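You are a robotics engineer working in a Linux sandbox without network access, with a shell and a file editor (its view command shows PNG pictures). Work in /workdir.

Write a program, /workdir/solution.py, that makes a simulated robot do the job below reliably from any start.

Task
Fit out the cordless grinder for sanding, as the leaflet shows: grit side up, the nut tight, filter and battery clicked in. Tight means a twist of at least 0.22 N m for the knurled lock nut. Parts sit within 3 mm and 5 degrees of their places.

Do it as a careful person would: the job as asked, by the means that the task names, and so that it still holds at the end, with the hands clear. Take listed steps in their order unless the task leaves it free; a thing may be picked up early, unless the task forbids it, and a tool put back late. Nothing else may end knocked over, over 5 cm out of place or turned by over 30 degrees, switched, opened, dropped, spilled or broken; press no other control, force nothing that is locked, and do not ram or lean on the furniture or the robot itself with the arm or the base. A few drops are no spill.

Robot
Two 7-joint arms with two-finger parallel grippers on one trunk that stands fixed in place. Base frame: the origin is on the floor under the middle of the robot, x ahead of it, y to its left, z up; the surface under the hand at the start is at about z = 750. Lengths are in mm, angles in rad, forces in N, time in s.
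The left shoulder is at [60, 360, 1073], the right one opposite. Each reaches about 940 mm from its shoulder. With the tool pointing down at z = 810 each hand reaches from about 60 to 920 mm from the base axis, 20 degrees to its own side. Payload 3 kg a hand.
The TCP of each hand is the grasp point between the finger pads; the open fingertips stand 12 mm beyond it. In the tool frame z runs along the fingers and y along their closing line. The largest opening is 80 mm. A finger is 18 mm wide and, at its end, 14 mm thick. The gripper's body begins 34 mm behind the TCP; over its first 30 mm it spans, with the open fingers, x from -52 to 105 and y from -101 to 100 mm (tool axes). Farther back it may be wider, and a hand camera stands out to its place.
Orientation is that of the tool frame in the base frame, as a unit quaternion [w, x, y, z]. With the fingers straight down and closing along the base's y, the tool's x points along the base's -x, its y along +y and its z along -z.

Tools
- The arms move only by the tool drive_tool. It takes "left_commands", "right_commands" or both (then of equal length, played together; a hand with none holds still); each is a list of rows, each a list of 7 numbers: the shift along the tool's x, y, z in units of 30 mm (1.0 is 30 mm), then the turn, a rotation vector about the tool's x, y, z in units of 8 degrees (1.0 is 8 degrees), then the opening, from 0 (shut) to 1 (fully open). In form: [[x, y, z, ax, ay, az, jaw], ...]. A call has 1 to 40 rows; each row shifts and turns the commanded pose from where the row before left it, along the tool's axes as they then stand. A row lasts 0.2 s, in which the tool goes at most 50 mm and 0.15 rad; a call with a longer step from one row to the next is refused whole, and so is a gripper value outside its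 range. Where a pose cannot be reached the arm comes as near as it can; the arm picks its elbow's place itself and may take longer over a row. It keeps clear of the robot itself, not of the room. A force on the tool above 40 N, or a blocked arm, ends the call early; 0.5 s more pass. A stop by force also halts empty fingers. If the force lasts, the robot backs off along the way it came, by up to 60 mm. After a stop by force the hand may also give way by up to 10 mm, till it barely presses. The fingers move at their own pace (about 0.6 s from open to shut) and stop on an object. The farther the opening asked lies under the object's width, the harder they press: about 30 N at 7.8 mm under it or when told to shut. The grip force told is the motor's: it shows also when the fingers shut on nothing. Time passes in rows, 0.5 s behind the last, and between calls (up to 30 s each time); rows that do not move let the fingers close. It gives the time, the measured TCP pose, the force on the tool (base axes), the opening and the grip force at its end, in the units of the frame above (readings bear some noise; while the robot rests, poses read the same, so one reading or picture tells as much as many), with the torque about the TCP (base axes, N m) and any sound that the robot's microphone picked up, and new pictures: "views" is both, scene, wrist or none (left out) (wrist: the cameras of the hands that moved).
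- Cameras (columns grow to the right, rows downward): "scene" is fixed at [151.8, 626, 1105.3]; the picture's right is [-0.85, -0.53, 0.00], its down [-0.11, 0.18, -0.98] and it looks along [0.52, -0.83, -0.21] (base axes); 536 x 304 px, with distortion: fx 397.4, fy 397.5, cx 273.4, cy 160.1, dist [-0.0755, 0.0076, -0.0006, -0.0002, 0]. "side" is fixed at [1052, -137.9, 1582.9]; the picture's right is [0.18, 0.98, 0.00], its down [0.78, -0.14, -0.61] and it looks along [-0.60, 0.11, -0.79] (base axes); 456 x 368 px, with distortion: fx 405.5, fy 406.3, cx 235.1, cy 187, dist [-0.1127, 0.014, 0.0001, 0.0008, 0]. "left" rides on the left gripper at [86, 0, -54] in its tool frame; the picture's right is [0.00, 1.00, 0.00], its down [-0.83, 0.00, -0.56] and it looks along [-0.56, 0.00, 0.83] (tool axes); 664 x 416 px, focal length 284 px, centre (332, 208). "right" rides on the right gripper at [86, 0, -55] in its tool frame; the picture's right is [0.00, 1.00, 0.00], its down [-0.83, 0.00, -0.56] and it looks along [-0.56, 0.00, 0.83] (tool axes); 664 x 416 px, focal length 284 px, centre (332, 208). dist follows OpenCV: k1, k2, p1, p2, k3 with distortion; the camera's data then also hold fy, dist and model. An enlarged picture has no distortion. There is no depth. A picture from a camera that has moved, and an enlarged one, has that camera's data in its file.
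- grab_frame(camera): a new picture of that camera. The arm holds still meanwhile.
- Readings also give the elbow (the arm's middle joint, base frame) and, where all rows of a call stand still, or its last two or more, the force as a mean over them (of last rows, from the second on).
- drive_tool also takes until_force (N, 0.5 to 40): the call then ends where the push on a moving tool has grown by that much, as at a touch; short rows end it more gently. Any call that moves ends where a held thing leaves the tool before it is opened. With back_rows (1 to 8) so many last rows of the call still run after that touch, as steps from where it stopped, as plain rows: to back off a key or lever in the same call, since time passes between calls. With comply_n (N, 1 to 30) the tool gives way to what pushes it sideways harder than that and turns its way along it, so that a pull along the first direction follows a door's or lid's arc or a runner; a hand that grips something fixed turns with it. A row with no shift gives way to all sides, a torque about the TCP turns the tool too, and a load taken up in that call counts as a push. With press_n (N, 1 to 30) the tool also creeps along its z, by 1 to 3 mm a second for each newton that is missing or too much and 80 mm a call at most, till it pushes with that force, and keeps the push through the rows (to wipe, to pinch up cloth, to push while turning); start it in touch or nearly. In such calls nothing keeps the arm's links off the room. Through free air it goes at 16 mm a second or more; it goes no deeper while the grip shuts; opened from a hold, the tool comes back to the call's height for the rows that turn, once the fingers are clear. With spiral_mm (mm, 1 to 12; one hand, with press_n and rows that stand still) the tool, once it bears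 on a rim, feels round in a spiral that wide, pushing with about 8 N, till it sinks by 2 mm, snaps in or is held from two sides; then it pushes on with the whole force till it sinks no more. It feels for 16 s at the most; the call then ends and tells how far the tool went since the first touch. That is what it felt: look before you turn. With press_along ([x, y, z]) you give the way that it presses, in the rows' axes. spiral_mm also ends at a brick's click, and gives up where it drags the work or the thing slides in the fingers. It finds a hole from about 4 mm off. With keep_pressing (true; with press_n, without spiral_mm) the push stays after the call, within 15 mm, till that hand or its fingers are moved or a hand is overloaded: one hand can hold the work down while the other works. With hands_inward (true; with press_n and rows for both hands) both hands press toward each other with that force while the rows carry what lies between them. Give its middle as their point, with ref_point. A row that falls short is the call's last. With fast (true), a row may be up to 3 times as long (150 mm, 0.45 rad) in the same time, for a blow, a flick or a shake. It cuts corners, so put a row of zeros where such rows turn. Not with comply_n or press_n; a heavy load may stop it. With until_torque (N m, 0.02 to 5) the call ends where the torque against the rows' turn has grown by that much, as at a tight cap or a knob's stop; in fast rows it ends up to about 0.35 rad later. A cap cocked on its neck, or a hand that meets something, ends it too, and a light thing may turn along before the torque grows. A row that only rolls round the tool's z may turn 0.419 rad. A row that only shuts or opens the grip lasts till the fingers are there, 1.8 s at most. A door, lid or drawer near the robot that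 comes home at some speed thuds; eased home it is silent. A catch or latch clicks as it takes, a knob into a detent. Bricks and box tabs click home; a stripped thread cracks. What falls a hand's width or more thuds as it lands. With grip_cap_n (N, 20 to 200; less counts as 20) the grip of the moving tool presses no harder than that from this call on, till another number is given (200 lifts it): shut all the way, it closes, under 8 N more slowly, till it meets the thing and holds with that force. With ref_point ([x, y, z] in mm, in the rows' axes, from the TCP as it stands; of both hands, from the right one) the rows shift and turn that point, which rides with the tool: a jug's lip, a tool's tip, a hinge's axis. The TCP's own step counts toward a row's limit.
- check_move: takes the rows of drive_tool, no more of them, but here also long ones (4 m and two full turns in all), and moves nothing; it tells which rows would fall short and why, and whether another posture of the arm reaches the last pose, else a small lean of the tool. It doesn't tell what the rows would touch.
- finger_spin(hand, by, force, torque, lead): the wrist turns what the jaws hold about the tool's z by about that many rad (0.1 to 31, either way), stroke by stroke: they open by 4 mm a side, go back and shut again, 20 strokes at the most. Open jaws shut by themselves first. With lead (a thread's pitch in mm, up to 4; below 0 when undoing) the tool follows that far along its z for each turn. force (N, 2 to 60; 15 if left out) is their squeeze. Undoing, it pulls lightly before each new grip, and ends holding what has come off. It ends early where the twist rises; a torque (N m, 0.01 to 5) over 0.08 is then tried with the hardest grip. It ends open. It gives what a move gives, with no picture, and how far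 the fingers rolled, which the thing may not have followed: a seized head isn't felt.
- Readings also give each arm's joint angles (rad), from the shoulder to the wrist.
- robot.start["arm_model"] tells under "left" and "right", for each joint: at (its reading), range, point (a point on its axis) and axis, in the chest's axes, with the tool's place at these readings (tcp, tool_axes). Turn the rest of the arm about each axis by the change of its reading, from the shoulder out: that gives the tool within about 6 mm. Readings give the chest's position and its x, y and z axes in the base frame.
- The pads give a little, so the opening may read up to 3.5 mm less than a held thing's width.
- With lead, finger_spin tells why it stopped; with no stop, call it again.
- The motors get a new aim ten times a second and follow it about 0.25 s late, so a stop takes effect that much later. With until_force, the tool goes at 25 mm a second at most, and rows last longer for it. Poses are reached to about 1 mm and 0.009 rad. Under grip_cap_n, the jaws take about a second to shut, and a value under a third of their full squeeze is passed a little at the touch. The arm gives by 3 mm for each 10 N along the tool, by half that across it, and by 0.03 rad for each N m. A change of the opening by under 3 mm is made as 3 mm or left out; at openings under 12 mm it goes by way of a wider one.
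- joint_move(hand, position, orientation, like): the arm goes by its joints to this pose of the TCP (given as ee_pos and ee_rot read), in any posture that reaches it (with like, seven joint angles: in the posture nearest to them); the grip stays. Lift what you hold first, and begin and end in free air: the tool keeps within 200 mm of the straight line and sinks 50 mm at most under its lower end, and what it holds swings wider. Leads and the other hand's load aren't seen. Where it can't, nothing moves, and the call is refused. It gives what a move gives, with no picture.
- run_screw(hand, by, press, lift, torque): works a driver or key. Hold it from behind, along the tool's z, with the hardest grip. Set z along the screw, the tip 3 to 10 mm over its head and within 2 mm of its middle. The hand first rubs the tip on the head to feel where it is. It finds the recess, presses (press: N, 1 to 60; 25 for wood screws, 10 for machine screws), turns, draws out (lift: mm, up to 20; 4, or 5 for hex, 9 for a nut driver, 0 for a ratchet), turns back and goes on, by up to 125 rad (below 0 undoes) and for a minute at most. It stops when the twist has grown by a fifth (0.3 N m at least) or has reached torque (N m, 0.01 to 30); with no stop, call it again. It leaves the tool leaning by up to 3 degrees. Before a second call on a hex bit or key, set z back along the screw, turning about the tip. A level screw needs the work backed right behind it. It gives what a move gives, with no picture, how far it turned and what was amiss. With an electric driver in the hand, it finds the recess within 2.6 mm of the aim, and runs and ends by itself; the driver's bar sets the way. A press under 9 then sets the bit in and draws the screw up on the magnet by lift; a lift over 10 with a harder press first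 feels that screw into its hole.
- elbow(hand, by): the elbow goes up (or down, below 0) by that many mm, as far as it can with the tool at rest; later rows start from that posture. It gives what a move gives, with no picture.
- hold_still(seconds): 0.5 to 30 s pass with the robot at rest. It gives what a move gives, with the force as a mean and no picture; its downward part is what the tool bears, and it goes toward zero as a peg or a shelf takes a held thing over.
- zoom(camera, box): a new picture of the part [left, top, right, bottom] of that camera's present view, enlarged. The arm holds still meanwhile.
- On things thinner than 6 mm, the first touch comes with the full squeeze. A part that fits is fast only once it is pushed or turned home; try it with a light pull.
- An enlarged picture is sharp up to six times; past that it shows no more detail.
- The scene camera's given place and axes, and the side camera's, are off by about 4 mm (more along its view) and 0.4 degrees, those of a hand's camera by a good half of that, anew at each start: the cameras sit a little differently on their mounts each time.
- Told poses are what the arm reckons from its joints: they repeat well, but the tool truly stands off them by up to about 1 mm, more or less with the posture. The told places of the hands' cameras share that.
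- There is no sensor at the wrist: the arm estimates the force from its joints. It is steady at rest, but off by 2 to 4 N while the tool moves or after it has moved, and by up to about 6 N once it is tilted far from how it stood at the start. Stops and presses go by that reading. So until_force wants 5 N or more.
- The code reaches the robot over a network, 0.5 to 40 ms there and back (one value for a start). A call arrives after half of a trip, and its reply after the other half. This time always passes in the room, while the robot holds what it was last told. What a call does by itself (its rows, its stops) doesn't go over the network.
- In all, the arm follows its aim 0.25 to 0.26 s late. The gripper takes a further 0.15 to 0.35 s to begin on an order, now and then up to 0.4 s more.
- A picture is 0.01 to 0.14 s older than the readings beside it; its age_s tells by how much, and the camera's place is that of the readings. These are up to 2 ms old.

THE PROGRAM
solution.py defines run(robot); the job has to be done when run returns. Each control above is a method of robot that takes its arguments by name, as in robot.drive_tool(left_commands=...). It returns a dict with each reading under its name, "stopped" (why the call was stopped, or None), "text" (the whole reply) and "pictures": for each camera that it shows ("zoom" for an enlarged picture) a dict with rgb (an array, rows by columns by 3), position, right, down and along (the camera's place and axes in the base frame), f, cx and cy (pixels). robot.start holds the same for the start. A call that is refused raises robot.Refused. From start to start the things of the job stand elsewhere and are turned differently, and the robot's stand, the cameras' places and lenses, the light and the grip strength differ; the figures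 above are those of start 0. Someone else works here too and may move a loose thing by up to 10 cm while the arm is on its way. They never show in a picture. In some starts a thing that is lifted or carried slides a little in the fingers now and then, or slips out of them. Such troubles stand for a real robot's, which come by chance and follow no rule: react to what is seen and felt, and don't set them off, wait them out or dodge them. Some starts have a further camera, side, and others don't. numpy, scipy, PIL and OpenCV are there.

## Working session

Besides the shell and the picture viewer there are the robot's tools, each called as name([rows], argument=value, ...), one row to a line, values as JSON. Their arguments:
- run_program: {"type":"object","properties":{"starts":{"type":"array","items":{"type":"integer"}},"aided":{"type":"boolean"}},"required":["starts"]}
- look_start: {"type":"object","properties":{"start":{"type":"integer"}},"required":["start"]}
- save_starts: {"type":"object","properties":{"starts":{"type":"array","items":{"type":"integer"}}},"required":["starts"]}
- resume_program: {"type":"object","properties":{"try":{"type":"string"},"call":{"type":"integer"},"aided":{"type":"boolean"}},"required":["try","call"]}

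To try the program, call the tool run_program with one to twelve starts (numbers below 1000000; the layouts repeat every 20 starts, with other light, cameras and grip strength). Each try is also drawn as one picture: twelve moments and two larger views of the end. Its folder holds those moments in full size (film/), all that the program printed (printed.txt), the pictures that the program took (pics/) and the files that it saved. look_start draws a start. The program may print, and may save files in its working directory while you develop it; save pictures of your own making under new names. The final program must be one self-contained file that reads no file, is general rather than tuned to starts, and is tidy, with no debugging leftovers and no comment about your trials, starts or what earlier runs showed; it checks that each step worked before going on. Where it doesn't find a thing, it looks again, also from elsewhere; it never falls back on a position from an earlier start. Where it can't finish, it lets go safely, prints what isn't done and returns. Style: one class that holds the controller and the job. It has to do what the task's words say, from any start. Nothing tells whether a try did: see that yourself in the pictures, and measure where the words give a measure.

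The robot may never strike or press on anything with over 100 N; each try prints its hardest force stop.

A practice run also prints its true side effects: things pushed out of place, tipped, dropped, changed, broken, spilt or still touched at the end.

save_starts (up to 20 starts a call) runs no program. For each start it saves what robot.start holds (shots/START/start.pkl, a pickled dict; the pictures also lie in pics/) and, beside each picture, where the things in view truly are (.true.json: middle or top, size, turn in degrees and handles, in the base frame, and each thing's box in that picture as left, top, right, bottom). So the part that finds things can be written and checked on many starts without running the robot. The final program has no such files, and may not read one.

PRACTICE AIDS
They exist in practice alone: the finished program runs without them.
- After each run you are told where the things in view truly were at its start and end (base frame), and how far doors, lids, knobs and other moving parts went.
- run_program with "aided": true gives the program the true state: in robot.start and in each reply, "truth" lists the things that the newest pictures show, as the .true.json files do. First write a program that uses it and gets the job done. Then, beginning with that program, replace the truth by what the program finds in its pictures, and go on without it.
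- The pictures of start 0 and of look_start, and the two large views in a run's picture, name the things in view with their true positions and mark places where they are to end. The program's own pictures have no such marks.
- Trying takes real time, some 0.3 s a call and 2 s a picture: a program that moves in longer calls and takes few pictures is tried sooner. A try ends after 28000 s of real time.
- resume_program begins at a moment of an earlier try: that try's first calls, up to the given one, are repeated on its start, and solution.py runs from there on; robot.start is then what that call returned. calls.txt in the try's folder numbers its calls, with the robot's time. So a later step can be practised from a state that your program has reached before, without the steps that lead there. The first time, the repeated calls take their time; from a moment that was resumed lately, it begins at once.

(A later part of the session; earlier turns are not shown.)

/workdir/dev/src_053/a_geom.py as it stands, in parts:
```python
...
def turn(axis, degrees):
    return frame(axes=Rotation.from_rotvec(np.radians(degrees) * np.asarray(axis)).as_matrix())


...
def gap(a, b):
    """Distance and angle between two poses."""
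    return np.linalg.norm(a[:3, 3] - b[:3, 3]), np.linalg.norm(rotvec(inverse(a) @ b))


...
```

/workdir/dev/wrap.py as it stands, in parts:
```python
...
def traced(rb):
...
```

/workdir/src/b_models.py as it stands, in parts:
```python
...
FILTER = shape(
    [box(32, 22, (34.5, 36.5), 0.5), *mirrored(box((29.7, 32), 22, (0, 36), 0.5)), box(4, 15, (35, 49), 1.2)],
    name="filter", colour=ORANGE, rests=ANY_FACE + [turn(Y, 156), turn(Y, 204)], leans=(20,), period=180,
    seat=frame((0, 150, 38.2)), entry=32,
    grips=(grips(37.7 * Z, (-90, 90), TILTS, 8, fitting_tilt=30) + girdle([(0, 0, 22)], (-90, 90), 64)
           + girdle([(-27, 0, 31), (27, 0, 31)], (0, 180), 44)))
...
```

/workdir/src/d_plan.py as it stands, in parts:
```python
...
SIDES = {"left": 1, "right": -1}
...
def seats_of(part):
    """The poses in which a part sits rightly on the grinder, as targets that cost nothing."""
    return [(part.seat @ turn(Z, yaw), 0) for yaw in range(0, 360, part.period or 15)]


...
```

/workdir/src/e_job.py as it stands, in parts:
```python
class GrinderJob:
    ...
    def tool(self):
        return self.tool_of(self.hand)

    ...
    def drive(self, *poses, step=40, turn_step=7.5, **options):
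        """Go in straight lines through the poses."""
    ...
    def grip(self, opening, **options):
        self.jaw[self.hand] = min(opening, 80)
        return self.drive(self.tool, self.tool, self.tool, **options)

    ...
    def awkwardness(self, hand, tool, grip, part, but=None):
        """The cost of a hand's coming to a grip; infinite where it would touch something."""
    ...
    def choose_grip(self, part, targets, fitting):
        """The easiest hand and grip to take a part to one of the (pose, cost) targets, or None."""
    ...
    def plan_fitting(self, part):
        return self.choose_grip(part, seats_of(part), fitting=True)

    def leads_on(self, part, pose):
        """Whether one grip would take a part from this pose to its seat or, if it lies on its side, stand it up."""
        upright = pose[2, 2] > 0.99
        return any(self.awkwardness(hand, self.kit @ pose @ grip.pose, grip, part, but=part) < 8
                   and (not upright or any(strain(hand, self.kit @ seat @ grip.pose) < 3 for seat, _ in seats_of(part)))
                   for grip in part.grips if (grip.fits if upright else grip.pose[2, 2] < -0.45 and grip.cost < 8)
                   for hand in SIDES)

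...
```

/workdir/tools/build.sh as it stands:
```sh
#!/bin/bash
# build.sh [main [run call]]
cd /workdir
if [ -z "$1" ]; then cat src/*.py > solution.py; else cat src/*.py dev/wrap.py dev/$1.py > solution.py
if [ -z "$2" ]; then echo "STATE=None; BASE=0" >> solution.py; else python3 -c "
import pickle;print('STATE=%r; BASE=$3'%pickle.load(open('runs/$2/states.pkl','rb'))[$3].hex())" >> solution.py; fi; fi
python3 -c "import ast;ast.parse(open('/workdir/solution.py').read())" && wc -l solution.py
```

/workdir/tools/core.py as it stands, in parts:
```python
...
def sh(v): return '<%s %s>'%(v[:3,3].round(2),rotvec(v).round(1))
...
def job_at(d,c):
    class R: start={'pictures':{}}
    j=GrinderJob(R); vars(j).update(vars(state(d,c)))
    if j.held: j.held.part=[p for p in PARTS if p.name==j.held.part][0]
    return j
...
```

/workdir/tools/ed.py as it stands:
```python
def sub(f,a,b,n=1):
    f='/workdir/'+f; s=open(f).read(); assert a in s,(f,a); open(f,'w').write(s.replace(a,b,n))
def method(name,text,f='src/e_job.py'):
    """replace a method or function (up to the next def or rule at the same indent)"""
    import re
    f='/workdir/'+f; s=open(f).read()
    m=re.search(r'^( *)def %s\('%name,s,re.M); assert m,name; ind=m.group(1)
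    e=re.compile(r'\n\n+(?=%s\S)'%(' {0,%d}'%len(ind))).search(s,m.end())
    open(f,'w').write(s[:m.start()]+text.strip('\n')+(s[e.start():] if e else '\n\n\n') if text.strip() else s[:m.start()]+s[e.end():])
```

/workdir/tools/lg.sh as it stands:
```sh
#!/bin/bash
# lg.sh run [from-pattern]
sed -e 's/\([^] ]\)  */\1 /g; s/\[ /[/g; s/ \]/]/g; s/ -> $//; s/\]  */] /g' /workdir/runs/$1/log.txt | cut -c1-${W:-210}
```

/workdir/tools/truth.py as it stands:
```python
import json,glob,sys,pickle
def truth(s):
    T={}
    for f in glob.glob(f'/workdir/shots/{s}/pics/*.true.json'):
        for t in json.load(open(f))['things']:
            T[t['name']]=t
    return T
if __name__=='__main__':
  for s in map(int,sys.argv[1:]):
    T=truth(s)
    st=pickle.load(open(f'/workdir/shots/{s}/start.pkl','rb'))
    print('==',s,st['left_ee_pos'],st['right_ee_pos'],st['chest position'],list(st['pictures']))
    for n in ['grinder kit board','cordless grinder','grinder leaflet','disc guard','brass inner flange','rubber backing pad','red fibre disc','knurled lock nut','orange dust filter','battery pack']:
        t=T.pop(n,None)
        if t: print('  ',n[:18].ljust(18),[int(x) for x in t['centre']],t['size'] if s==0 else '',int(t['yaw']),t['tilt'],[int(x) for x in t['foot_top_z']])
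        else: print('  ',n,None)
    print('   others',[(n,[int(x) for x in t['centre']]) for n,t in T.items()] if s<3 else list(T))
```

View /tmp/m.png

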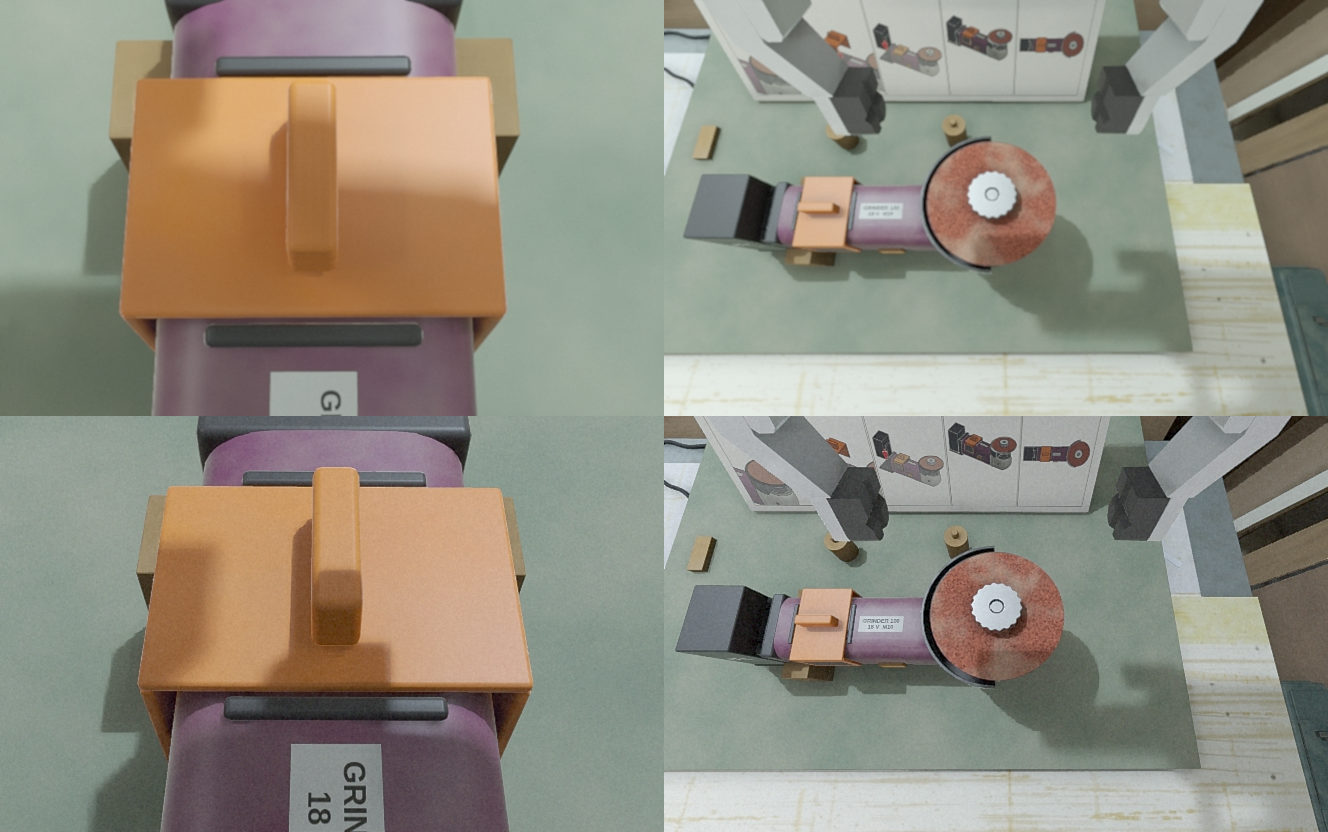

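View /workdir/runs/065_start312/film.png

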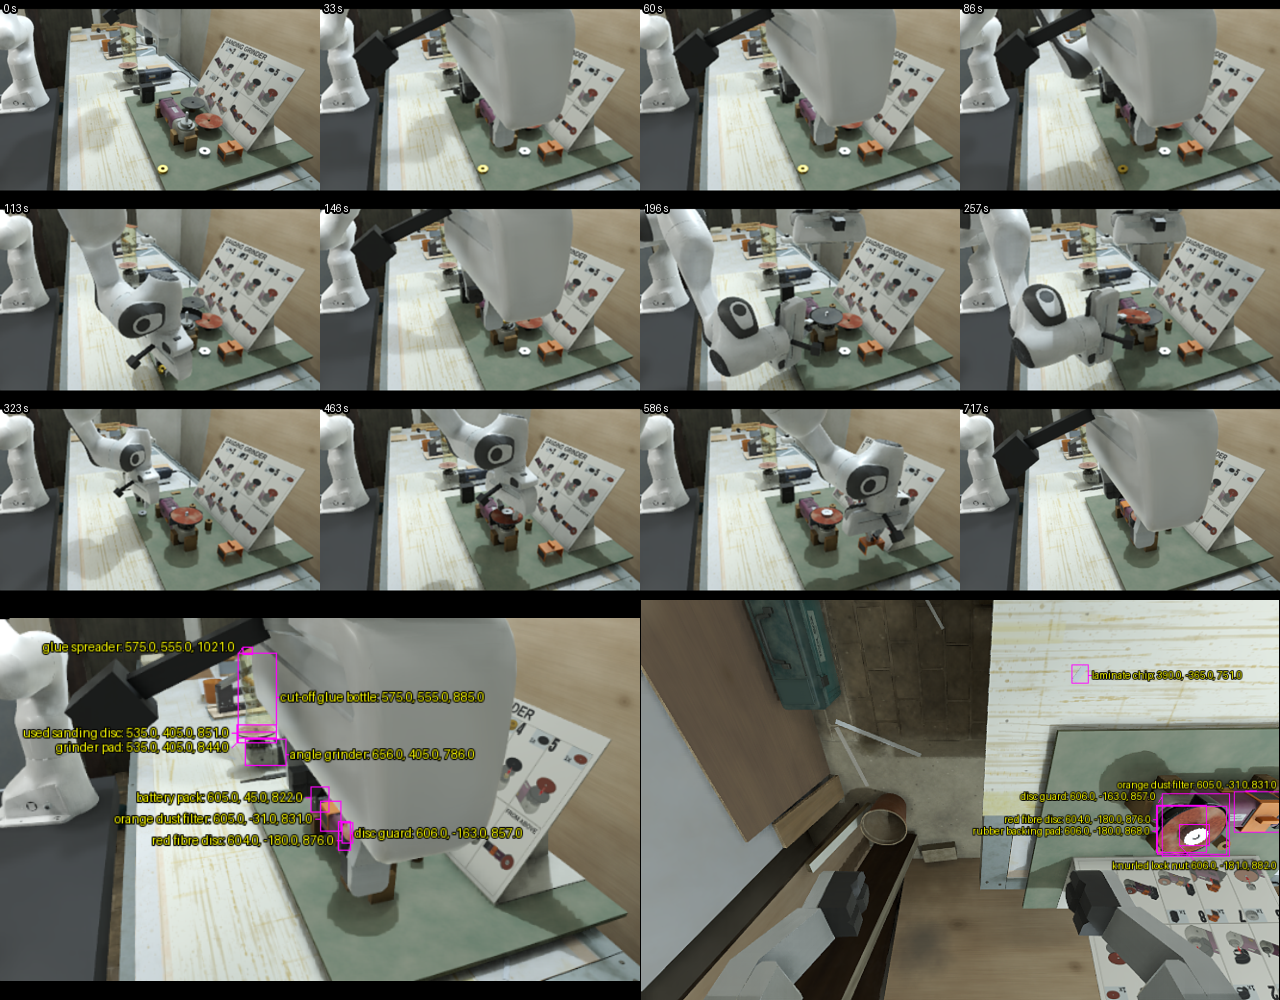

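```bash
cd /workdir && cat > /tmp/u.py <<'E'
exec(open('/workdir/tools/core.py').read())
j=job_at('/workdir/runs/065_start312',293); part=FILTER; pl=j.places['filter']
for h in SIDES:
  for g in part.grips:
    if g.fits:
        a=j.awkwardness(h,j.kit@pl@g.pose,g,part)
        if a<np.inf: print(h,sh(g.pose),round(a,1),[round(j.awkwardness(h,j.kit@s@g.pose,g,part,part),1) for s,_ in seats_of(part)])
E
python3 /tmp/u.py; W=190 tools/lg.sh 065_start314 | grep -A60 "install flange" | grep -v "sight_kit\|travel\|line_up\|is_fitted\|release\|plan_" | head -48
```

```text
right <[ 0.   -0.35 51.86] [-119.3 -119.3  -15.7]> 1.1 [inf, np.float64(0.2)]
right <[ 0.   -1.07 52.75] [-110.4 -110.4  -29.6]> 0.3 [np.float64(1.4), np.float64(0.2)]
right <[-0.   -1.07 52.75] [-110.4  110.4   29.6]> 0.6 [np.float64(inf), inf]
right <[-0.   -0.35 51.86] [-119.3  119.3   15.7]> 0.5 [np.float64(inf), inf]
[58] install flange -> (95s)
[58] slide_on flange !! the flange slipped out of the fingers
[58] fetch flange -> <[0. 0. 88.5] [0. 0. 0.]> (9s)
[58] approach flange -> {hand=right grip={pose=<[-0. -0. 9.] [-23.5 178.5 0.]> width=30 cost=0.00 fits=True} opening=44 target=<[0. 0. 88.5] [0. 0. 0.]>} (5s)
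[61] sight flange -> True <[-116.1 -108.4 4.8] [-0.3 0.8 -0.]> m0.97 n130
[63] * right [-115.6 -106.6 57.] F [-0.3 -1.3 -1.] o 44.0 
[64] * right {'until_force': 9} [-115.6 -108.9 13.5] F [0.5 0.7 -1.1] o 44.0 
[64] take flange {hand=right grip={pose=<[-0. -0. 9.] [-23.5 178.5 0.]> width=30 cost=0.00 fits=True} opening=44 target=<[0. 0. 88.5] [0. 0. 0.]>} -> (4s)
[65] * right [-115.7 -108.3 13.6] F [-0.1 -0.4 -1.4] o 29.1 
[66] * right {'until_force': 15} [-115.7 -108.4 38.6] F [0.9 -1. -2.] o 29.1 
[66] sight_held -> in hand <[0.7 -0.1 8.5] [23.4 -178.3 0.7]> at <[-116.5 -108.7 30.2] [-0.2 0.8 -0.]> m0.97
[67] lower flange <[0. 0. 88.5] [0. 0. 0.]> 2 !! the flange slipped out of the fingers
[69] recover
[69] find flange -> (18s)
[69] survey [-116.53 -108.33 149.85] -> (18s)
[69] look_at [-116.53 -108.33 0.] -> view
[71] * right [-139.1 -108. 238.8] F [0.3 0. 0.] o 0.0 
[72] * right [-139.1 -108. 238.7] F [0.4 -0.2 -0.1] o 79.9 
[73] sight lock nut -> True <[27.3 -70.4 6.5] [0.7 -0.6 -0.1]> m0.88 n151
[74] sight filter -> True <[105.3 -105.5 -0.3] [0. 0. -0.]> m0.97 n202
[75] search flange view -> <[-116.1 -108.6 4.8] [-0. 0.1 0.]> (13s)
[75] examine flange <[-115.7 -108.6 4.4] [0.1 -0.2 0.]> -> {part=flange place=<[-116.1 -108.6 4.8] [-0. 0.1 0.]> merit=0.94}
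[76] slide_on flange !! the fingers did not get hold of the flange
[76] fetch flange !! the fingers did not get hold of the flange
[76] approach flange -> {hand=right grip={pose=<[-0. -0. 9.] [-23.5 178.5 0.]> width=30 cost=0.00 fits=True} opening=44 target=<[0. 0. 88.5] [0. 0. 0.]>} (6s)
[79] sight flange -> True <[-114. -108.9 4.8] [-0.4 0.9 -0.]> m0.97 n130
[81] * right [-116.1 -107.6 59.4] F [-0.3 -0.1 -1.7] o 44.0 
[82] * right {'until_force': 9} [-113.3 -108.8 13.5] F [0.8 -0.4 -1.7] o 44.0 
[82] take flange {hand=right grip={pose=<[-0. -0. 9.] [-23.5 178.5 0.]> width=30 cost=0.00 fits=True} opening=44 target=<[0. 0. 88.5] [0. 0. 0.]>} !! the fingers did not get hold of the flan
[83] * right [-113.2 -108.8 13.5] F [0.8 -0.4 -1.6] o 0.0 
[83] recover
[83] back_off
[84] * right [-113.2 -108.8 13.5] F [0.8 -0.3 -1.7] o 14.0 
[85] find flange -> (17s)
[85] survey [-113.99 -108.93 4.78] -> (17s)
[85] look_at [-113.99 -108.93 0.] -> view
[88] * right [-136.5 -109.6 239.3] F [1. -0.1 -0.3] o 79.9 
[89] sight flange -> False <[-114. -108.9 4.8] [-0.4 0.9 -0.]> m0.05 n124
[90] lose flange
[90] sight lock nut -> True <[27.3 -70.4 6.5] [1. -0.4 -0.]> m0.88 n151
[91] sight filter -> True <[105.3 -105.6 -0.1] [0.1 -0.1 0.]> m0.97 n202
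[92] search flange view -> <[-40.6 -119.7 4.4] [-0.1 0.1 0.]> (12s)
[92] examine flange <[-40.5 -119.8 4.4] [0. 0. -0.]> -> {part=flange place=<[-40.6 -119.7 4.4] [-0.1 0.1 0.]> merit=0.93} (5s)
[93] slide_on flange -> (39s)
[93] fetch flange -> <[0. 0. 88.5] [0. 0. 0.]> (12s)
[93] approach flange -> {hand=right grip={pose=<[-0. -0. 9.] [-68.9 166.3 0.]> width=30 cost=0.00 fits=True} opening=44 target=<[0. 0. 88.5] [0. 0. 0.]>} (7s)
```

```bash
cd /workdir && cat > /tmp/e.py <<'E'
exec(open('/workdir/tools/ed.py').read())
f='src/e_job.py'
sub(f,'''        return self.choose_grip(part, seats_of(part), fitting=True)''','''        """A plan to take a part straight to its seat; one that fits either way round is not turned without need."""
        place = self.places[part.name]
        seats = [(seat, gap(place, seat)[1] / 20 if part.period else 0) for seat in seats_of(part)]
        return self.choose_grip(part, seats, fitting=True)''')
sub(f,'''< 3 for seat, _ in seats_of(part)))''','''< 3 for seat in seats_of(part)))''')
sub('src/d_plan.py','''    """The poses in which a part sits rightly on the grinder, as targets that cost nothing."""
    return [(part.seat @ turn(Z, yaw), 0) for yaw''','''    """The poses in which a part sits rightly on the grinder."""
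    return [part.seat @ turn(Z, yaw) for yaw''')
E
python3 /tmp/e.py; grep -n seats_of src/*.py; cat > /tmp/u.py <<'E'
exec(open('/workdir/tools/core.py').read())
j=job_at('/workdir/runs/065_start312',293); p=j.plan_fitting(FILTER); print(sh(p.grip.pose),sh(p.target))
E
python3 /tmp/u.py; cat src/a_geom.py; tools/build.sh m_one 065_start312 293
```

```text
src/d_plan.py:93:def seats_of(part):
src/e_job.py:423:        seats = [(seat, gap(place, seat)[1] / 20 if part.period else 0) for seat in seats_of(part)]
src/e_job.py:430:                   and (not upright or any(strain(hand, self.kit @ seat @ grip.pose) < 3 for seat in seats_of(part)))
<[ 0.   -1.07 52.75] [-110.4 -110.4  -29.6]> <[  0.  150.   38.2] [0. 0. 0.]>
"""Fit out a cordless grinder for sanding: guard, flange, pad, disc, nut, filter, battery.

Things are small solid models.  Their edges are fitted to the pictures of the hand
cameras to find them, and their volumes are used to plan grips that touch nothing else.
Poses are 4 x 4 matrices; lengths are in mm and angles in degrees.
"""
import functools
import itertools
from types import SimpleNamespace as Record

import cv2
import numpy as np
from scipy.spatial.transform import Rotation

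# ---------------------------------------------------------------- poses

X, Y, Z = np.eye(3)


def unit(v):
    return v / np.maximum(np.linalg.norm(v, axis=-1, keepdims=True), 1e-9)


def frame(origin=(0, 0, 0), axes=np.eye(3)):
    pose = np.eye(4)
    pose[:3, :3], pose[:3, 3] = axes, origin
    return pose


def turn(axis, degrees):
    return frame(axes=Rotation.from_rotvec(np.radians(degrees) * np.asarray(axis)).as_matrix())


def inverse(pose):
    return frame(-pose[:3, 3] @ pose[:3, :3], pose[:3, :3].T)


def apply(pose, points):
    return np.asarray(points, float) @ pose[:3, :3].T + pose[:3, 3]


def about(point, motion):
    """The motion with its turn taken about the point."""
    return frame(point) @ motion @ frame(-np.asarray(point, float))


def rotvec(pose):
    return Rotation.from_matrix(pose[:3, :3]).as_rotvec(degrees=True)


def angle(a, b):
    return float(np.degrees(np.arccos(np.clip(unit(a) @ unit(b), -1, 1))))


def swing(a, b):
    """The shortest turn that takes direction a to direction b."""
    return turn(unit(np.cross(a, b) + 1e-8 * np.cross(a, (1, 2, 3))), angle(a, b))


def gap(a, b):
    """Distance and angle between two poses."""
    return np.linalg.norm(a[:3, 3] - b[:3, 3]), np.linalg.norm(rotvec(inverse(a) @ b))


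def blend(a, b, share):
    return frame(share * (b[:3, 3] - a[:3, 3])) @ a @ turn(rotvec(inverse(a) @ b), share)


def subdivide(poses, step, turn_step):
    """The poses after the first, with more in between where a step would be too long."""
    path = []
    for a, b in zip(poses, poses[1:]):
        way, sweep = gap(a, b)
        count = max(1, int(np.ceil(max(way / step, sweep / turn_step))))
        path += [blend(a, b, (i + 1) / count) for i in range(count)]
    return path


# ---------------------------------------------------------------- solids

def box(x, y, z, bevel=0.0, drawn=True):
    """A box; a single number stands for a span to both sides.  Only drawn solids have edges."""
    spans = np.array([(-s, s) if np.isscalar(s) else s for s in (x, y, z)], float)
    half = (spans[:, 1] - spans[:, 0]) / 2
    return Record(centre=spans.mean(1), half=half, radii=None, bevel=bevel, drawn=drawn)


def ring(radii, z, at=(0, 0), arc=180, bevel=0.0, drawn=True):
    """An upright cylinder or tube that spans arc degrees to both sides of +y."""
    inner, outer = (-radii, radii) if np.isscalar(radii) else radii
    return Record(centre=np.array([*at, np.mean(z)]), radii=(inner, outer), arc=np.radians(arc),
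                  half=np.array([outer, outer, (z[1] - z[0]) / 2]), bevel=bevel, drawn=drawn)


def mirrored(solid, axis=0):
    twin = Record(**vars(solid))
    twin.centre = solid.centre * np.where(np.arange(3) == axis, -1, 1)
    return [solid, twin]


def distance(solid, points):
    """Signed distance of points from a solid."""
    x, y, z = (points[..., i] - solid.centre[i] for i in range(3))
    if solid.radii is None:
        a, b = np.abs(x) - solid.half[0], np.abs(y) - solid.half[1]
    else:
        radius = np.hypot(x, y)
        a, b = np.maximum(solid.radii[0] - radius, radius - solid.radii[1]), -99.0
        if solid.arc < 3.1:
            b = radius * np.sin(np.clip(np.abs(np.arctan2(x, y)) - solid.arc, -1.57, 1.57))
    a, b, c = a + solid.bevel, b + solid.bevel, np.abs(z) - solid.half[2] + solid.bevel
    outside = np.sqrt(np.maximum(a, 0) ** 2 + np.maximum(b, 0) ** 2 + np.maximum(c, 0) ** 2)
    return outside + np.minimum(np.maximum(np.maximum(a, b), c), 0) - solid.bevel


def hidden(solids, eye, points):
    """Which points the solids hide from the eye."""
    length = np.linalg.norm(eye - points, axis=1)
    rays = (eye - points) / length[:, None] + 1e-9
    result = np.zeros(len(points), bool)
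    for solid in solids:
        offset = points - solid.centre
        nearest = offset - np.minimum((offset * rays).sum(1), 0)[:, None] * rays
        pick = np.flatnonzero(~result & ((nearest ** 2).sum(1) < solid.half @ solid.half))
        if not len(pick):
            continue
        o, d = offset[pick], rays[pick]
        axes = (0, 1, 2) if solid.radii is None else (2,)
        cuts = [(side * solid.half[i] - o[:, i]) / d[:, i] for i in axes for side in (-1, 1)]
        for radius in solid.radii or ():
            a, b = (d[:, :2] ** 2).sum(1), (o[:, :2] * d[:, :2]).sum(1)
            root = np.sqrt(np.maximum(b * b - a * ((o[:, :2] ** 2).sum(1) - radius ** 2), 0))
            cuts += [(-b - root) / a, (-b + root) / a]
        cuts = np.sort(np.clip(cuts, 0, length[pick]), axis=0)
        between = points[pick] + (cuts[1:] + cuts[:-1])[..., None] / 2 * d
        result[pick] = (distance(solid, between) < -0.25).any(0)
    return result


def spread(low, high, spacing):
    """Evenly spaced values inside a span."""
    count = max(1, int(round((high - low) / spacing)))
    return low + (np.arange(count) + 0.5) * (high - low) / count


def edge_samples(solid, spacing):
    """Rows of: a point on an edge, the normals of the two faces there, the edge's radius."""
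    rows, half = [], solid.half
    if solid.radii is None:
        for i, s, t in itertools.product(range(3), (-1, 1), (-1, 1)):
            along, one, two = np.roll(np.eye(3), -i, axis=0) * [[1], [s], [t]]
            reach = half[i] - solid.bevel
            if reach > 1:
                rows += [(a * along + half * (one + two), one, two)
                         for a in spread(-reach, reach, max(spacing, reach / 25))]
    else:
        for radius, side in zip(solid.radii, (-1, 1)):
            for a in spread(-solid.arc, solid.arc, min(spacing / radius, 0.4)) if radius > 0 else ():
                out = np.array([np.sin(a), np.cos(a), 0])
                rows += [(radius * out + s * half[2] * Z, side * out, s * Z) for s in (-1, 1)]
        for end in (-1, 1) if solid.arc < 3.1 else ():
            out = np.array([end * np.sin(solid.arc), np.cos(solid.arc), 0])
            face = end * np.cross(out, Z)
            for radius, s in zip(solid.radii, (-1, 1)):
                rows += [(radius * out + z * Z, face, s * out) for z in spread(-half[2], half[2], spacing / 3)]
                rows += [(r * out + s * half[2] * Z, face, s * Z) for r in spread(*solid.radii, spacing / 2)]
    return np.array([[*(solid.centre + p), *one, *two, solid.bevel] for p, one, two in rows])


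def surface_samples(solid, spacing):
    """Points all over a solid's surface."""
    def steps(low, high, size):
        return np.linspace(low, high, int(np.ceil((high - low) / size)) + 1)
    if solid.radii is None:
        grid = np.stack(np.meshgrid(*[steps(-h, h, spacing) for h in solid.half]), -1).reshape(-1, 3)
        grid = grid[(np.abs(grid) > solid.half - 1e-6).any(1)]
        core = np.clip(grid, solid.bevel - solid.half, solid.half - solid.bevel)
        return solid.centre + core + solid.bevel * unit(grid - core)
    points = solid.centre + np.array([
        (r * np.sin(a), r * np.cos(a), z) for r in steps(max(solid.radii[0], 1), solid.radii[1], spacing)
        for a in steps(-solid.arc, solid.arc, spacing / r) for z in steps(-solid.half[2], solid.half[2], spacing)])
    return points[distance(solid, points) > -0.01]


def shape(solids, spacing=2.5, rough=0.5, by_rim=False, grips=(), twins=(), **traits):
    """A thing made of solids, whose true edges lie within rough of the model's."""
    drawn = [solid for solid in solids if solid.drawn]
    skin = np.vstack([surface_samples(s, max(6.0, s.half.max() / 10)) for s in solids])
    barrels = [[*(s.centre + z * Z), side * s.radii[1]] for s in drawn if s.radii and s.arc > 3.1 for side in (-1, 1)
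               for z in spread(s.bevel - s.half[2], s.half[2] - s.bevel, min(spacing, 2))]
    return Record(solids=solids, skin=skin, middle=(skin.min(0) + skin.max(0)) / 2, rough=rough, by_rim=by_rim,
                  grips=grips, twins=twins, edges=np.vstack([edge_samples(s, spacing) for s in drawn]),
                  barrels=np.reshape(barrels, (-1, 4)), **traits)


def outline(edges, eye):
    """For the edges that face the eye: point, outward normal across the view, whether on the rim."""
    point, one, two, bevel = edges[:, :3], edges[:, 3:6], edges[:, 6:9], edges[:, 9:]
    sight = unit(eye - point)
    first, second = (one * sight).sum(1) > 0, (two * sight).sum(1) > 0
    across, rim = np.cross(np.cross(one, two), sight), first ^ second
    keep = (rim | (first & (bevel[:, 0] < 3))) & (np.linalg.norm(across, axis=1) > 0.3)
    across = unit(across) * np.where((across * (one + two)).sum(1) < 0, -1, 1)[:, None]
    point = point + bevel * (np.where(rim[:, None], across, unit(one + two)) - one - two)
    return point[keep], across[keep], rim[keep]


def barrel_outline(barrels, eye):
    """The same for the sides of upright cylinders, from rows of a point on the axis and a signed radius."""
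    sight, radius = (eye - barrels[:, :3]) * (1, 1, 0), np.abs(barrels[:, 3:])
    toward = np.minimum(radius / (np.linalg.norm(sight, axis=1, keepdims=True) + 1e-9), 1)
    across = toward * unit(sight) + np.sign(barrels[:, 3:]) * np.sqrt(1 - toward ** 2) * np.cross(Z, unit(sight))
    point = barrels[:, :3] + radius * across
    keep = (toward[:, 0] < 1) & (np.abs(unit(eye - point)[:, 2]) < 0.9)
    return point[keep], across[keep], keep[keep]


2031 solution.py
```

resume_program(try="065_start312", call=293)

```text
start 312: the program ran to its end; ended at 660 s after 38 calls; force stops 0; side effects: none; picture: runs/066_start312/film.png
truly, at the start (base frame, mm): disc guard middle [580.0, 239.0, 774.0], turned 93.0 degrees; brass inner flange middle [491.0, -279.0, 772.0], turned -45.0 degrees; rubber backing pad middle [715.0, 0.0, 803.0], turned -90.0 degrees; red fibre disc middle [715.0, -135.0, 805.0], turned -90.0 degrees; knurled lock nut middle [640.0, -252.0, 774.0], turned -164.0 degrees; orange dust filter middle [710.0, -285.0, 793.0], turned -90.0 degrees; battery pack middle [565.0, 147.0, 806.0], turned -90.0 degrees; used sanding disc middle [535.0, 405.0, 851.0], turned -90.0 degrees; grinder pad middle [535.0, 405.0, 844.0], turned to 0.0 degrees (shut 0.0, open 360.0); glue spreader middle [575.0, 555.0, 1021.0], turned -65.0 degrees; cordless grinder middle [604.0, -71.0, 833.0], turned -90.0 degrees; laminate chip middle [390.0, -365.0, 751.0], turned -30.0 degrees; flat file middle [605.0, 325.0, 752.0], turned 3.0 degrees; angle grinder middle [656.0, 405.0, 786.0], turned 180.0 degrees; cut-off glue bottle middle [575.0, 555.0, 885.0], turned -90.0 degrees
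truly, at the end (base frame, mm): disc guard middle [606.0, -163.0, 857.0], turned -90.0 degrees; brass inner flange middle [606.0, -180.0, 856.0], turned -54.0 degrees; rubber backing pad middle [606.0, -180.0, 868.0], turned 2.0 degrees; red fibre disc middle [604.0, -180.0, 876.0], turned 9.0 degrees; knurled lock nut middle [606.0, -181.0, 882.0], turned 72.0 degrees; orange dust filter middle [605.0, -31.0, 831.0], turned -90.0 degrees; battery pack middle [565.0, 146.0, 806.0], turned -90.0 degrees; cordless grinder middle [604.0, -72.0, 832.0], turned -90.0 degrees; grinder kit board middle [720.0, -86.0, 785.0], turned -90.0 degrees; grinder leaflet middle [866.0, -86.0, 901.0], turned -90.0 degrees; glue spreader middle [575.0, 555.0, 1021.0], turned -65.0 degrees; used sanding disc middle [535.0, 405.0, 851.0], turned -90.0 degrees; grinder pad middle [535.0, 405.0, 844.0], turned to 0.0 degrees (shut 0.0, open 360.0); cut-off glue bottle middle [575.0, 555.0, 885.0], turned -90.0 degrees; laminate chip middle [720.0, -400.0, 751.0], turned 50.0 degrees; flat file middle [605.0, 325.0, 752.0], turned 3.0 degrees
truly, parts that move: grinder pad turns from 0 (shut) to 360 (open) degrees: 0 at the start, 0 to 0 on the way, 0 at the end
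Fitting the filter: the filter is no longer where it was.
```

```bash
cd /workdir && grep -l "plan_fitting filter.*52\.[78]\]" runs/*/log.txt | head; W=170 tools/lg.sh 066_start312 | grep "plan_fitting\|snap\|search\|inspect"; for d in runs/063_* runs/065_*; do echo $(basename $d) $(grep -c "finger_spin" $d/log.txt) $(grep "finger_spin" $d/log.txt | tail -1 | sed 's/.*} \[/[/; s/  */ /g' | cut -c1-170); done; cat src/c_vision.py | grep -n '"""\|#' | cut -c1-150
```

```text
runs/066_start312/log.txt
[297] plan_fitting filter -> {hand=right grip={pose=<[0. -1.1 52.8] [-110.4 -110.4 -29.6]> width=8 cost=3.00 fits=True} opening=22 target=<[0. 150. 38.2] [0. 0. 0.]>}
[301] search filter view -> <[26.3 -77.4 -0.1] [-0.3 0.7 2.3]> (18s)
[306] plan_fitting filter -> {hand=right grip={pose=<[0. -1.1 52.8] [-110.4 -110.4 -29.6]> width=8 cost=3.00 fits=True} opening=22 target=<[0. 150. 38.2] [0. 0. 0.]>}
[328] * right {'until_force': 14} [-0.1 150.2 90.9] F [-1.6 -0.8 -0.2] o 7.3 {'heard': 'snap'} stopped in row 15 (right hand): TOUCH
[330] inspect filter -> <[0.4 150.6 38.4] [0.5 -0.3 0.1]>
063_start300 7 [ 0.9 0.1 124.9] F [-1.5 -1. -1.1] o 52.6 {'fingers rolled': 0.017, 'strokes': 2} the twist at the wrist rose to the torque asked for
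063_start301 7 [ -0. 0.3 124.9] F [ 0.2 -1. -0.7] o 54.6 {'fingers rolled': 0.192, 'strokes': 2} the twist at the wrist rose to the torque asked for
063_start302 7 [ -0.1 1.2 125.3] F [-0.4 0.9 -0.8] o 52.5 {'fingers rolled': 0.017, 'strokes': 2} the twist at the wrist rose to the torque asked for
063_start303 7 [ -0.8 1.6 125.9] F [ 0.3 -0.9 -0.6] o 53.7 {'fingers rolled': 0.192, 'strokes': 2} the twist at the wrist rose to the torque asked for
063_start304 7 [ -1.5 0.5 125.2] F [ 1.2 -2.6 -1.1] o 52.7 {'fingers rolled': 0.192, 'strokes': 2} the twist at the wrist rose to the torque asked for
063_start305 7 [ 0.3 0.4 125.6] F [ 0.3 -0.3 0.9] o 52.6 {'fingers rolled': 0.017, 'strokes': 2} the twist at the wrist rose to the torque asked for
063_start306 7 [ 0. 0.8 125.6] F [ 0.3 -1.4 -2.5] o 54.5 {'fingers rolled': 0.297, 'strokes': 2} the twist at the wrist rose to the torque asked for
063_start307 6 [ 0. 0.6 123.8] F [-0.1 0.3 0.7] o 52.6 {'fingers rolled': 5.48, 'strokes': 5} the twist at the wrist rose to the torque asked for
063_start308 7 [ -0.2 1.3 125.4] F [-0.6 -0.1 -0.8] o 52.5 {'fingers rolled': 0.017, 'strokes': 2} the twist at the wrist rose to the torque asked for
063_start309 7 [ 0. 0.5 125.3] F [ 0.2 -0.8 0.8] o 53.6 {'fingers rolled': 0.541, 'strokes': 2} the twist at the wrist rose to the torque asked for
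063_start310 7 [ -0. 0.5 125.6] F [-0.6 0. 1.6] o 53.5 {'fingers rolled': 0.017, 'strokes': 2} the twist at the wrist rose to the torque asked for
063_start318 7 [ -0.7 0.5 124.4] F [1.4 1.1 0.6] o 52.5 {'fingers rolled': 0.035, 'strokes': 2} the twist at the wrist rose to the torque asked for
065_start311 7 [ -1.1 -0.5 125.3] F [-1.2 1.2 0.8] o 52.8 {'fingers rolled': 0.017, 'strokes': 2} the twist at the wrist rose to the torque asked for
065_start312 7 [ 0.1 -0.4 126. ] F [0.9 0.3 0.8] o 53.6 {'fingers rolled': 0.192, 'strokes': 2} the twist at the wrist rose to the torque asked for
065_start313 7 [ -0.2 0.8 125.1] F [-0.3 -1. -0.2] o 52.5 {'fingers rolled': 0.035, 'strokes': 2} the twist at the wrist rose to the torque asked for
065_start314 7 [ -0.8 0.5 126.1] F [-0.8 -2. -0.5] o 54.5 {'fingers rolled': 0.367, 'strokes': 2} the twist at the wrist rose to the torque asked for
065_start315 7 [ -0.6 1.6 126.2] F [-0.9 1.6 -0.5] o 53.6 {'fingers rolled': 0.017, 'strokes': 2} the twist at the wrist rose to the torque asked for
065_start316 7 [ -0.8 0.8 125.3] F [ 1.5 0.5 -0.4] o 52.5 {'fingers rolled': 0.209, 'strokes': 2} the twist at the wrist rose to the torque asked for
065_start317 7 [ -1. 0.2 125.5] F [ 1.2 -0.8 -0.2] o 54.6 {'fingers rolled': 0.367, 'strokes': 2} the twist at the wrist rose to the torque asked for
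065_start319 7 [ -0.3 0.3 126.1] F [-1.5 -0.7 2.8] o 53.7 {'fingers rolled': 0.035, 'strokes': 2} the twist at the wrist rose to the torque asked for
065_start320 7 [ -0.6 0.3 125.7] F [ 1.3 0. -0.5] o 52.5 {'fingers rolled': 0.192, 'strokes': 2} the twist at the wrist rose to the torque asked for
065_start323 7 [ 0.1 0.1 126. ] F [-0.4 2.3 -1.3] o 53.5 {'fingers rolled': 0.017, 'strokes': 2} the twist at the wrist rose to the torque asked for
065_start326 7 [ -0.1 0.5 126.3] F [ 1.6 -1.4 0.3] o 53.5 {'fingers rolled': 1.414, 'strokes': 4} the twist at the wrist rose to the torque asked for
065_start329 6 [ 0.7 0.8 123.8] F [-0.8 1.6 -1.1] o 52.7 {'fingers rolled': 5.48, 'strokes': 5} the twist at the wrist rose to the torque asked for
1:# ---------------------------------------------------------------- pictures
4:    """A picture with its camera; offset and mount are how far the arm and the camera stand off their told poses."""
17:    """Pixels of points, and the mm that one pixel spans there."""
24:    """Which points lie in the picture with no finger and none of the (shape, pose) things before them."""
40:    """Normals in the picture of the edges whose planes of sight have these normals."""
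45:    """For each model edge point, the plane of sight of the picture's edge within reach, and its strength."""
75:    """Refine a pose so that the thing's edges lie on those in the views.
79:    """
103:    if getattr(thing, "period", None) == 0:  # no picture tells how a round thing is turned about its axis
110:    """For each of eight edge directions, how many pixels each pixel lies from such an edge."""
127:    """How well the model's edges lie on the picture's for each shift of them, from 0 to 1."""
141:    """Shifts on a square grid, on several levels if a height is given."""
155:    """How far a hand's camera stands off its told pose, from where it sees the open fingers."""
164:    """The colour that the pale bench has in this view."""
171:    """The share of the points in sight that show the colour, or None if none is in sight."""
177:    """How much the thing's colour differs from that around it."""
192:    """Add to a fit its merit: edges met, in the right colours.  The disc's colour tells which face shows."""
211:    """Score (pose, shifts) guesses coarsely, refine the most promising ones and give the best."""
232:    """Try for a clearly better fit from the twins of a pose, and from poses that are turned a little either way."""
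244:    """The best of the guard's fits from poses turned about its axis, which only its few end edges tell apart."""
251:    """The kit's pose, searched about the largest purple patch."""
267:    """A function that tells how high the bench and the things on it are at points of the kit's frame."""
283:    """The ways in which a part can lie near a spot of the kit's frame: leaning where that lowers it."""
303:    """Spots of the kit's frame where the view shows the part's colour on nothing that is known."""
327:    """How much better a pose meets the picture's edges than it would if shifted: little on stripes or rough things."""
341:    """The best pose of a part that lies within reach of a spot, in one of the (ground, rests) ways."""
```

```bash
cd /workdir && grep "finger_spin" runs/065_start323/log.txt | sed 's/  */ /g; s/{.hand.*lead.: 1.5}//' | cut -c1-200; C=$(grep "finger_spin" runs/065_start323/log.txt | tail -1 | sed 's/^\[\([0-9]*\)\].*/\1/'); echo $C; cat > dev/m_tight.py <<'E'
def main(rb):
    j=traced(rb)
    def note(s):
        r=rb.hold_still(seconds=0.5); t=r[j.hand+'_torque'][2]; p=rb.grab_frame(camera=j.hand)
        n=[x for x in p['truth'] if 'lock nut' in x['name']]
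        print(s,'Tz',t,'hand',round(np.degrees(np.arctan2(j.tool[1,0],j.tool[0,0])),1),'nut',n and n[0]['yaw'])
    note('open'); j.grip(0); note('shut')
    for k in range(6):
        j.drive(j.tool@turn(Z,0.6)); note(k)
    j.grip(50); note('open'); j.grip(0); note('shut')
    for k in range(8):
        j.drive(j.tool@turn(Z,-0.6)); note(-k)
E
tools/build.sh m_tight 065_start323 $C
```

```text
[222] * finger_spin  [ 0.3 0.1 129.6] F [-0.8 0.8 1.2] o 53.5 {'fingers rolled': 6.283, 'strokes': 3} 
[224] * finger_spin  [ 0. 0.1 123.6] F [-1.7 1.9 0.5] o 53.5 {'fingers rolled': 6.283, 'strokes': 3} 
[226] * finger_spin  [ -0.7 0.6 123.6] F [1.5 2.3 0.4] o 53.5 {'fingers rolled': 6.283, 'strokes': 3} 
[228] * finger_spin  [ 0. 0.2 123.4] F [-0.7 2.1 0.1] o 52.5 {'fingers rolled': 6.283, 'strokes': 3} 
[230] * finger_spin  [ -0.2 0.5 123.1] F [-1. 2.8 -0.8] o 53.5 {'fingers rolled': 6.283, 'strokes': 3} 
[232] * finger_spin  [ -0.5 0.4 124.1] F [-1.7 2.2 0. ] o 53.5 {'fingers rolled': 6.283, 'strokes': 3} 
[234] * finger_spin  [ 0.1 0.1 126. ] F [-0.4 2.3 -1.3] o 53.5 {'fingers rolled': 0.017, 'strokes': 2} the twist at the wrist rose to the torque asked for
234
2036 solution.py
```

resume_program(try="065_start323", call=234, aided=true)

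```text
start 323: the program ran to its end; ended at 518 s after 53 calls; force stops 0; side effects: sg nut is still touched; picture: runs/067_start323/film.png
truly, at the start (base frame, mm): disc guard middle [726.0, 375.0, 785.0], turned -165.0 degrees; brass inner flange middle [555.0, 207.0, 772.0], turned 3.0 degrees; rubber backing pad middle [765.0, 200.0, 803.0], turned -90.0 degrees; red fibre disc middle [765.0, 65.0, 805.0], turned -90.0 degrees; knurled lock nut middle [688.0, -88.0, 774.0], turned -112.0 degrees; orange dust filter middle [760.0, -85.0, 792.0], turned -90.0 degrees; battery pack middle [615.0, 347.0, 806.0], turned -90.0 degrees; used sanding disc middle [585.0, 605.0, 851.0], turned -90.0 degrees; grinder pad middle [585.0, 605.0, 844.0], turned to 0.0 degrees (shut 0.0, open 360.0); glue spreader middle [625.0, 755.0, 1021.0], turned -65.0 degrees; laminate chip middle [440.0, -165.0, 751.0], turned -30.0 degrees; cordless grinder middle [654.0, 129.0, 833.0], turned -90.0 degrees; cut-off glue bottle middle [625.0, 755.0, 885.0], turned -90.0 degrees; flat file middle [655.0, 525.0, 752.0], turned 3.0 degrees; angle grinder middle [706.0, 605.0, 786.0], turned 180.0 degrees; laminate chip middle [770.0, -200.0, 751.0], turned 50.0 degrees
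truly, at the end (base frame, mm): disc guard middle [655.0, 38.0, 857.0], turned -90.0 degrees; brass inner flange middle [655.0, 19.0, 856.0], turned 5.0 degrees; rubber backing pad middle [655.0, 20.0, 868.0], turned 0.0 degrees; red fibre disc middle [654.0, 19.0, 876.0], turned 32.0 degrees; knurled lock nut middle [655.0, 20.0, 882.0], turned -118.0 degrees; orange dust filter middle [760.0, -86.0, 793.0], turned -90.0 degrees; battery pack middle [615.0, 346.0, 806.0], turned -90.0 degrees; cordless grinder middle [654.0, 129.0, 832.0], turned -90.0 degrees; grinder kit board middle [770.0, 113.0, 785.0], turned -90.0 degrees; grinder leaflet middle [916.0, 113.0, 901.0], turned -90.0 degrees; laminate chip middle [770.0, -200.0, 751.0], turned 50.0 degrees; laminate chip middle [440.0, -165.0, 751.0], turned -30.0 degrees
truly, parts that move: grinder pad turns from 0 (shut) to 360 (open) degrees: 0 at the start, 0 to 0 on the way, 0 at the end
open Tz -0.04 hand -41.9 nut -116.0
shut Tz -0.15 hand -41.9 nut -116.0
0 Tz 0.04 hand -42.1 nut -116.0
1 Tz 0.24 hand -42.6 nut -117.0
2 Tz 0.23 hand -43.3 nut -117.0
3 Tz 0.42 hand -43.8 nut -117.0
4 Tz 0.31 hand -44.2 nut -118.0
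5 Tz 0.35 hand -44.7 nut -118.0
open Tz 0.05 hand -46.1 nut -118.0
shut Tz 0.11 hand -45.8 nut -118.0
0 Tz 0.16 hand -45.2 nut -118.0
-1 Tz -0.07 hand -44.7 nut -118.0
-2 Tz -0.1 hand -44.3 nut -118.0
-3 Tz -0.19 hand -43.6 nut -118.0
-4 Tz -0.19 hand -43.4 nut -118.0
-5 Tz -0.19 hand -42.7 nut -118.0
-6 Tz -0.33 hand -42.2 nut -118.0
-7 Tz -0.4 hand -41.7 nut -118.0
```

```bash
cd /workdir && cat tools/build.sh && tools/build.sh && wc -l solution.py && awk 'length>120' solution.py | head && python -m pyflakes solution.py 2>&1 | head
```

```text
#!/bin/bash
# build.sh [main [run call]]
cd /workdir
if [ -z "$1" ]; then cat src/*.py > solution.py; else cat src/*.py dev/wrap.py dev/$1.py > solution.py
if [ -z "$2" ]; then echo "STATE=None; BASE=0" >> solution.py; else python3 -c "
import pickle;print('STATE=%r; BASE=$3'%pickle.load(open('runs/$2/states.pkl','rb'))[$3].hex())" >> solution.py; fi; fi
python3 -c "import ast;ast.parse(open('/workdir/solution.py').read())" && wc -l solution.py
1892 solution.py
1892 solution.py
python3.13: No module named pyflakes
```

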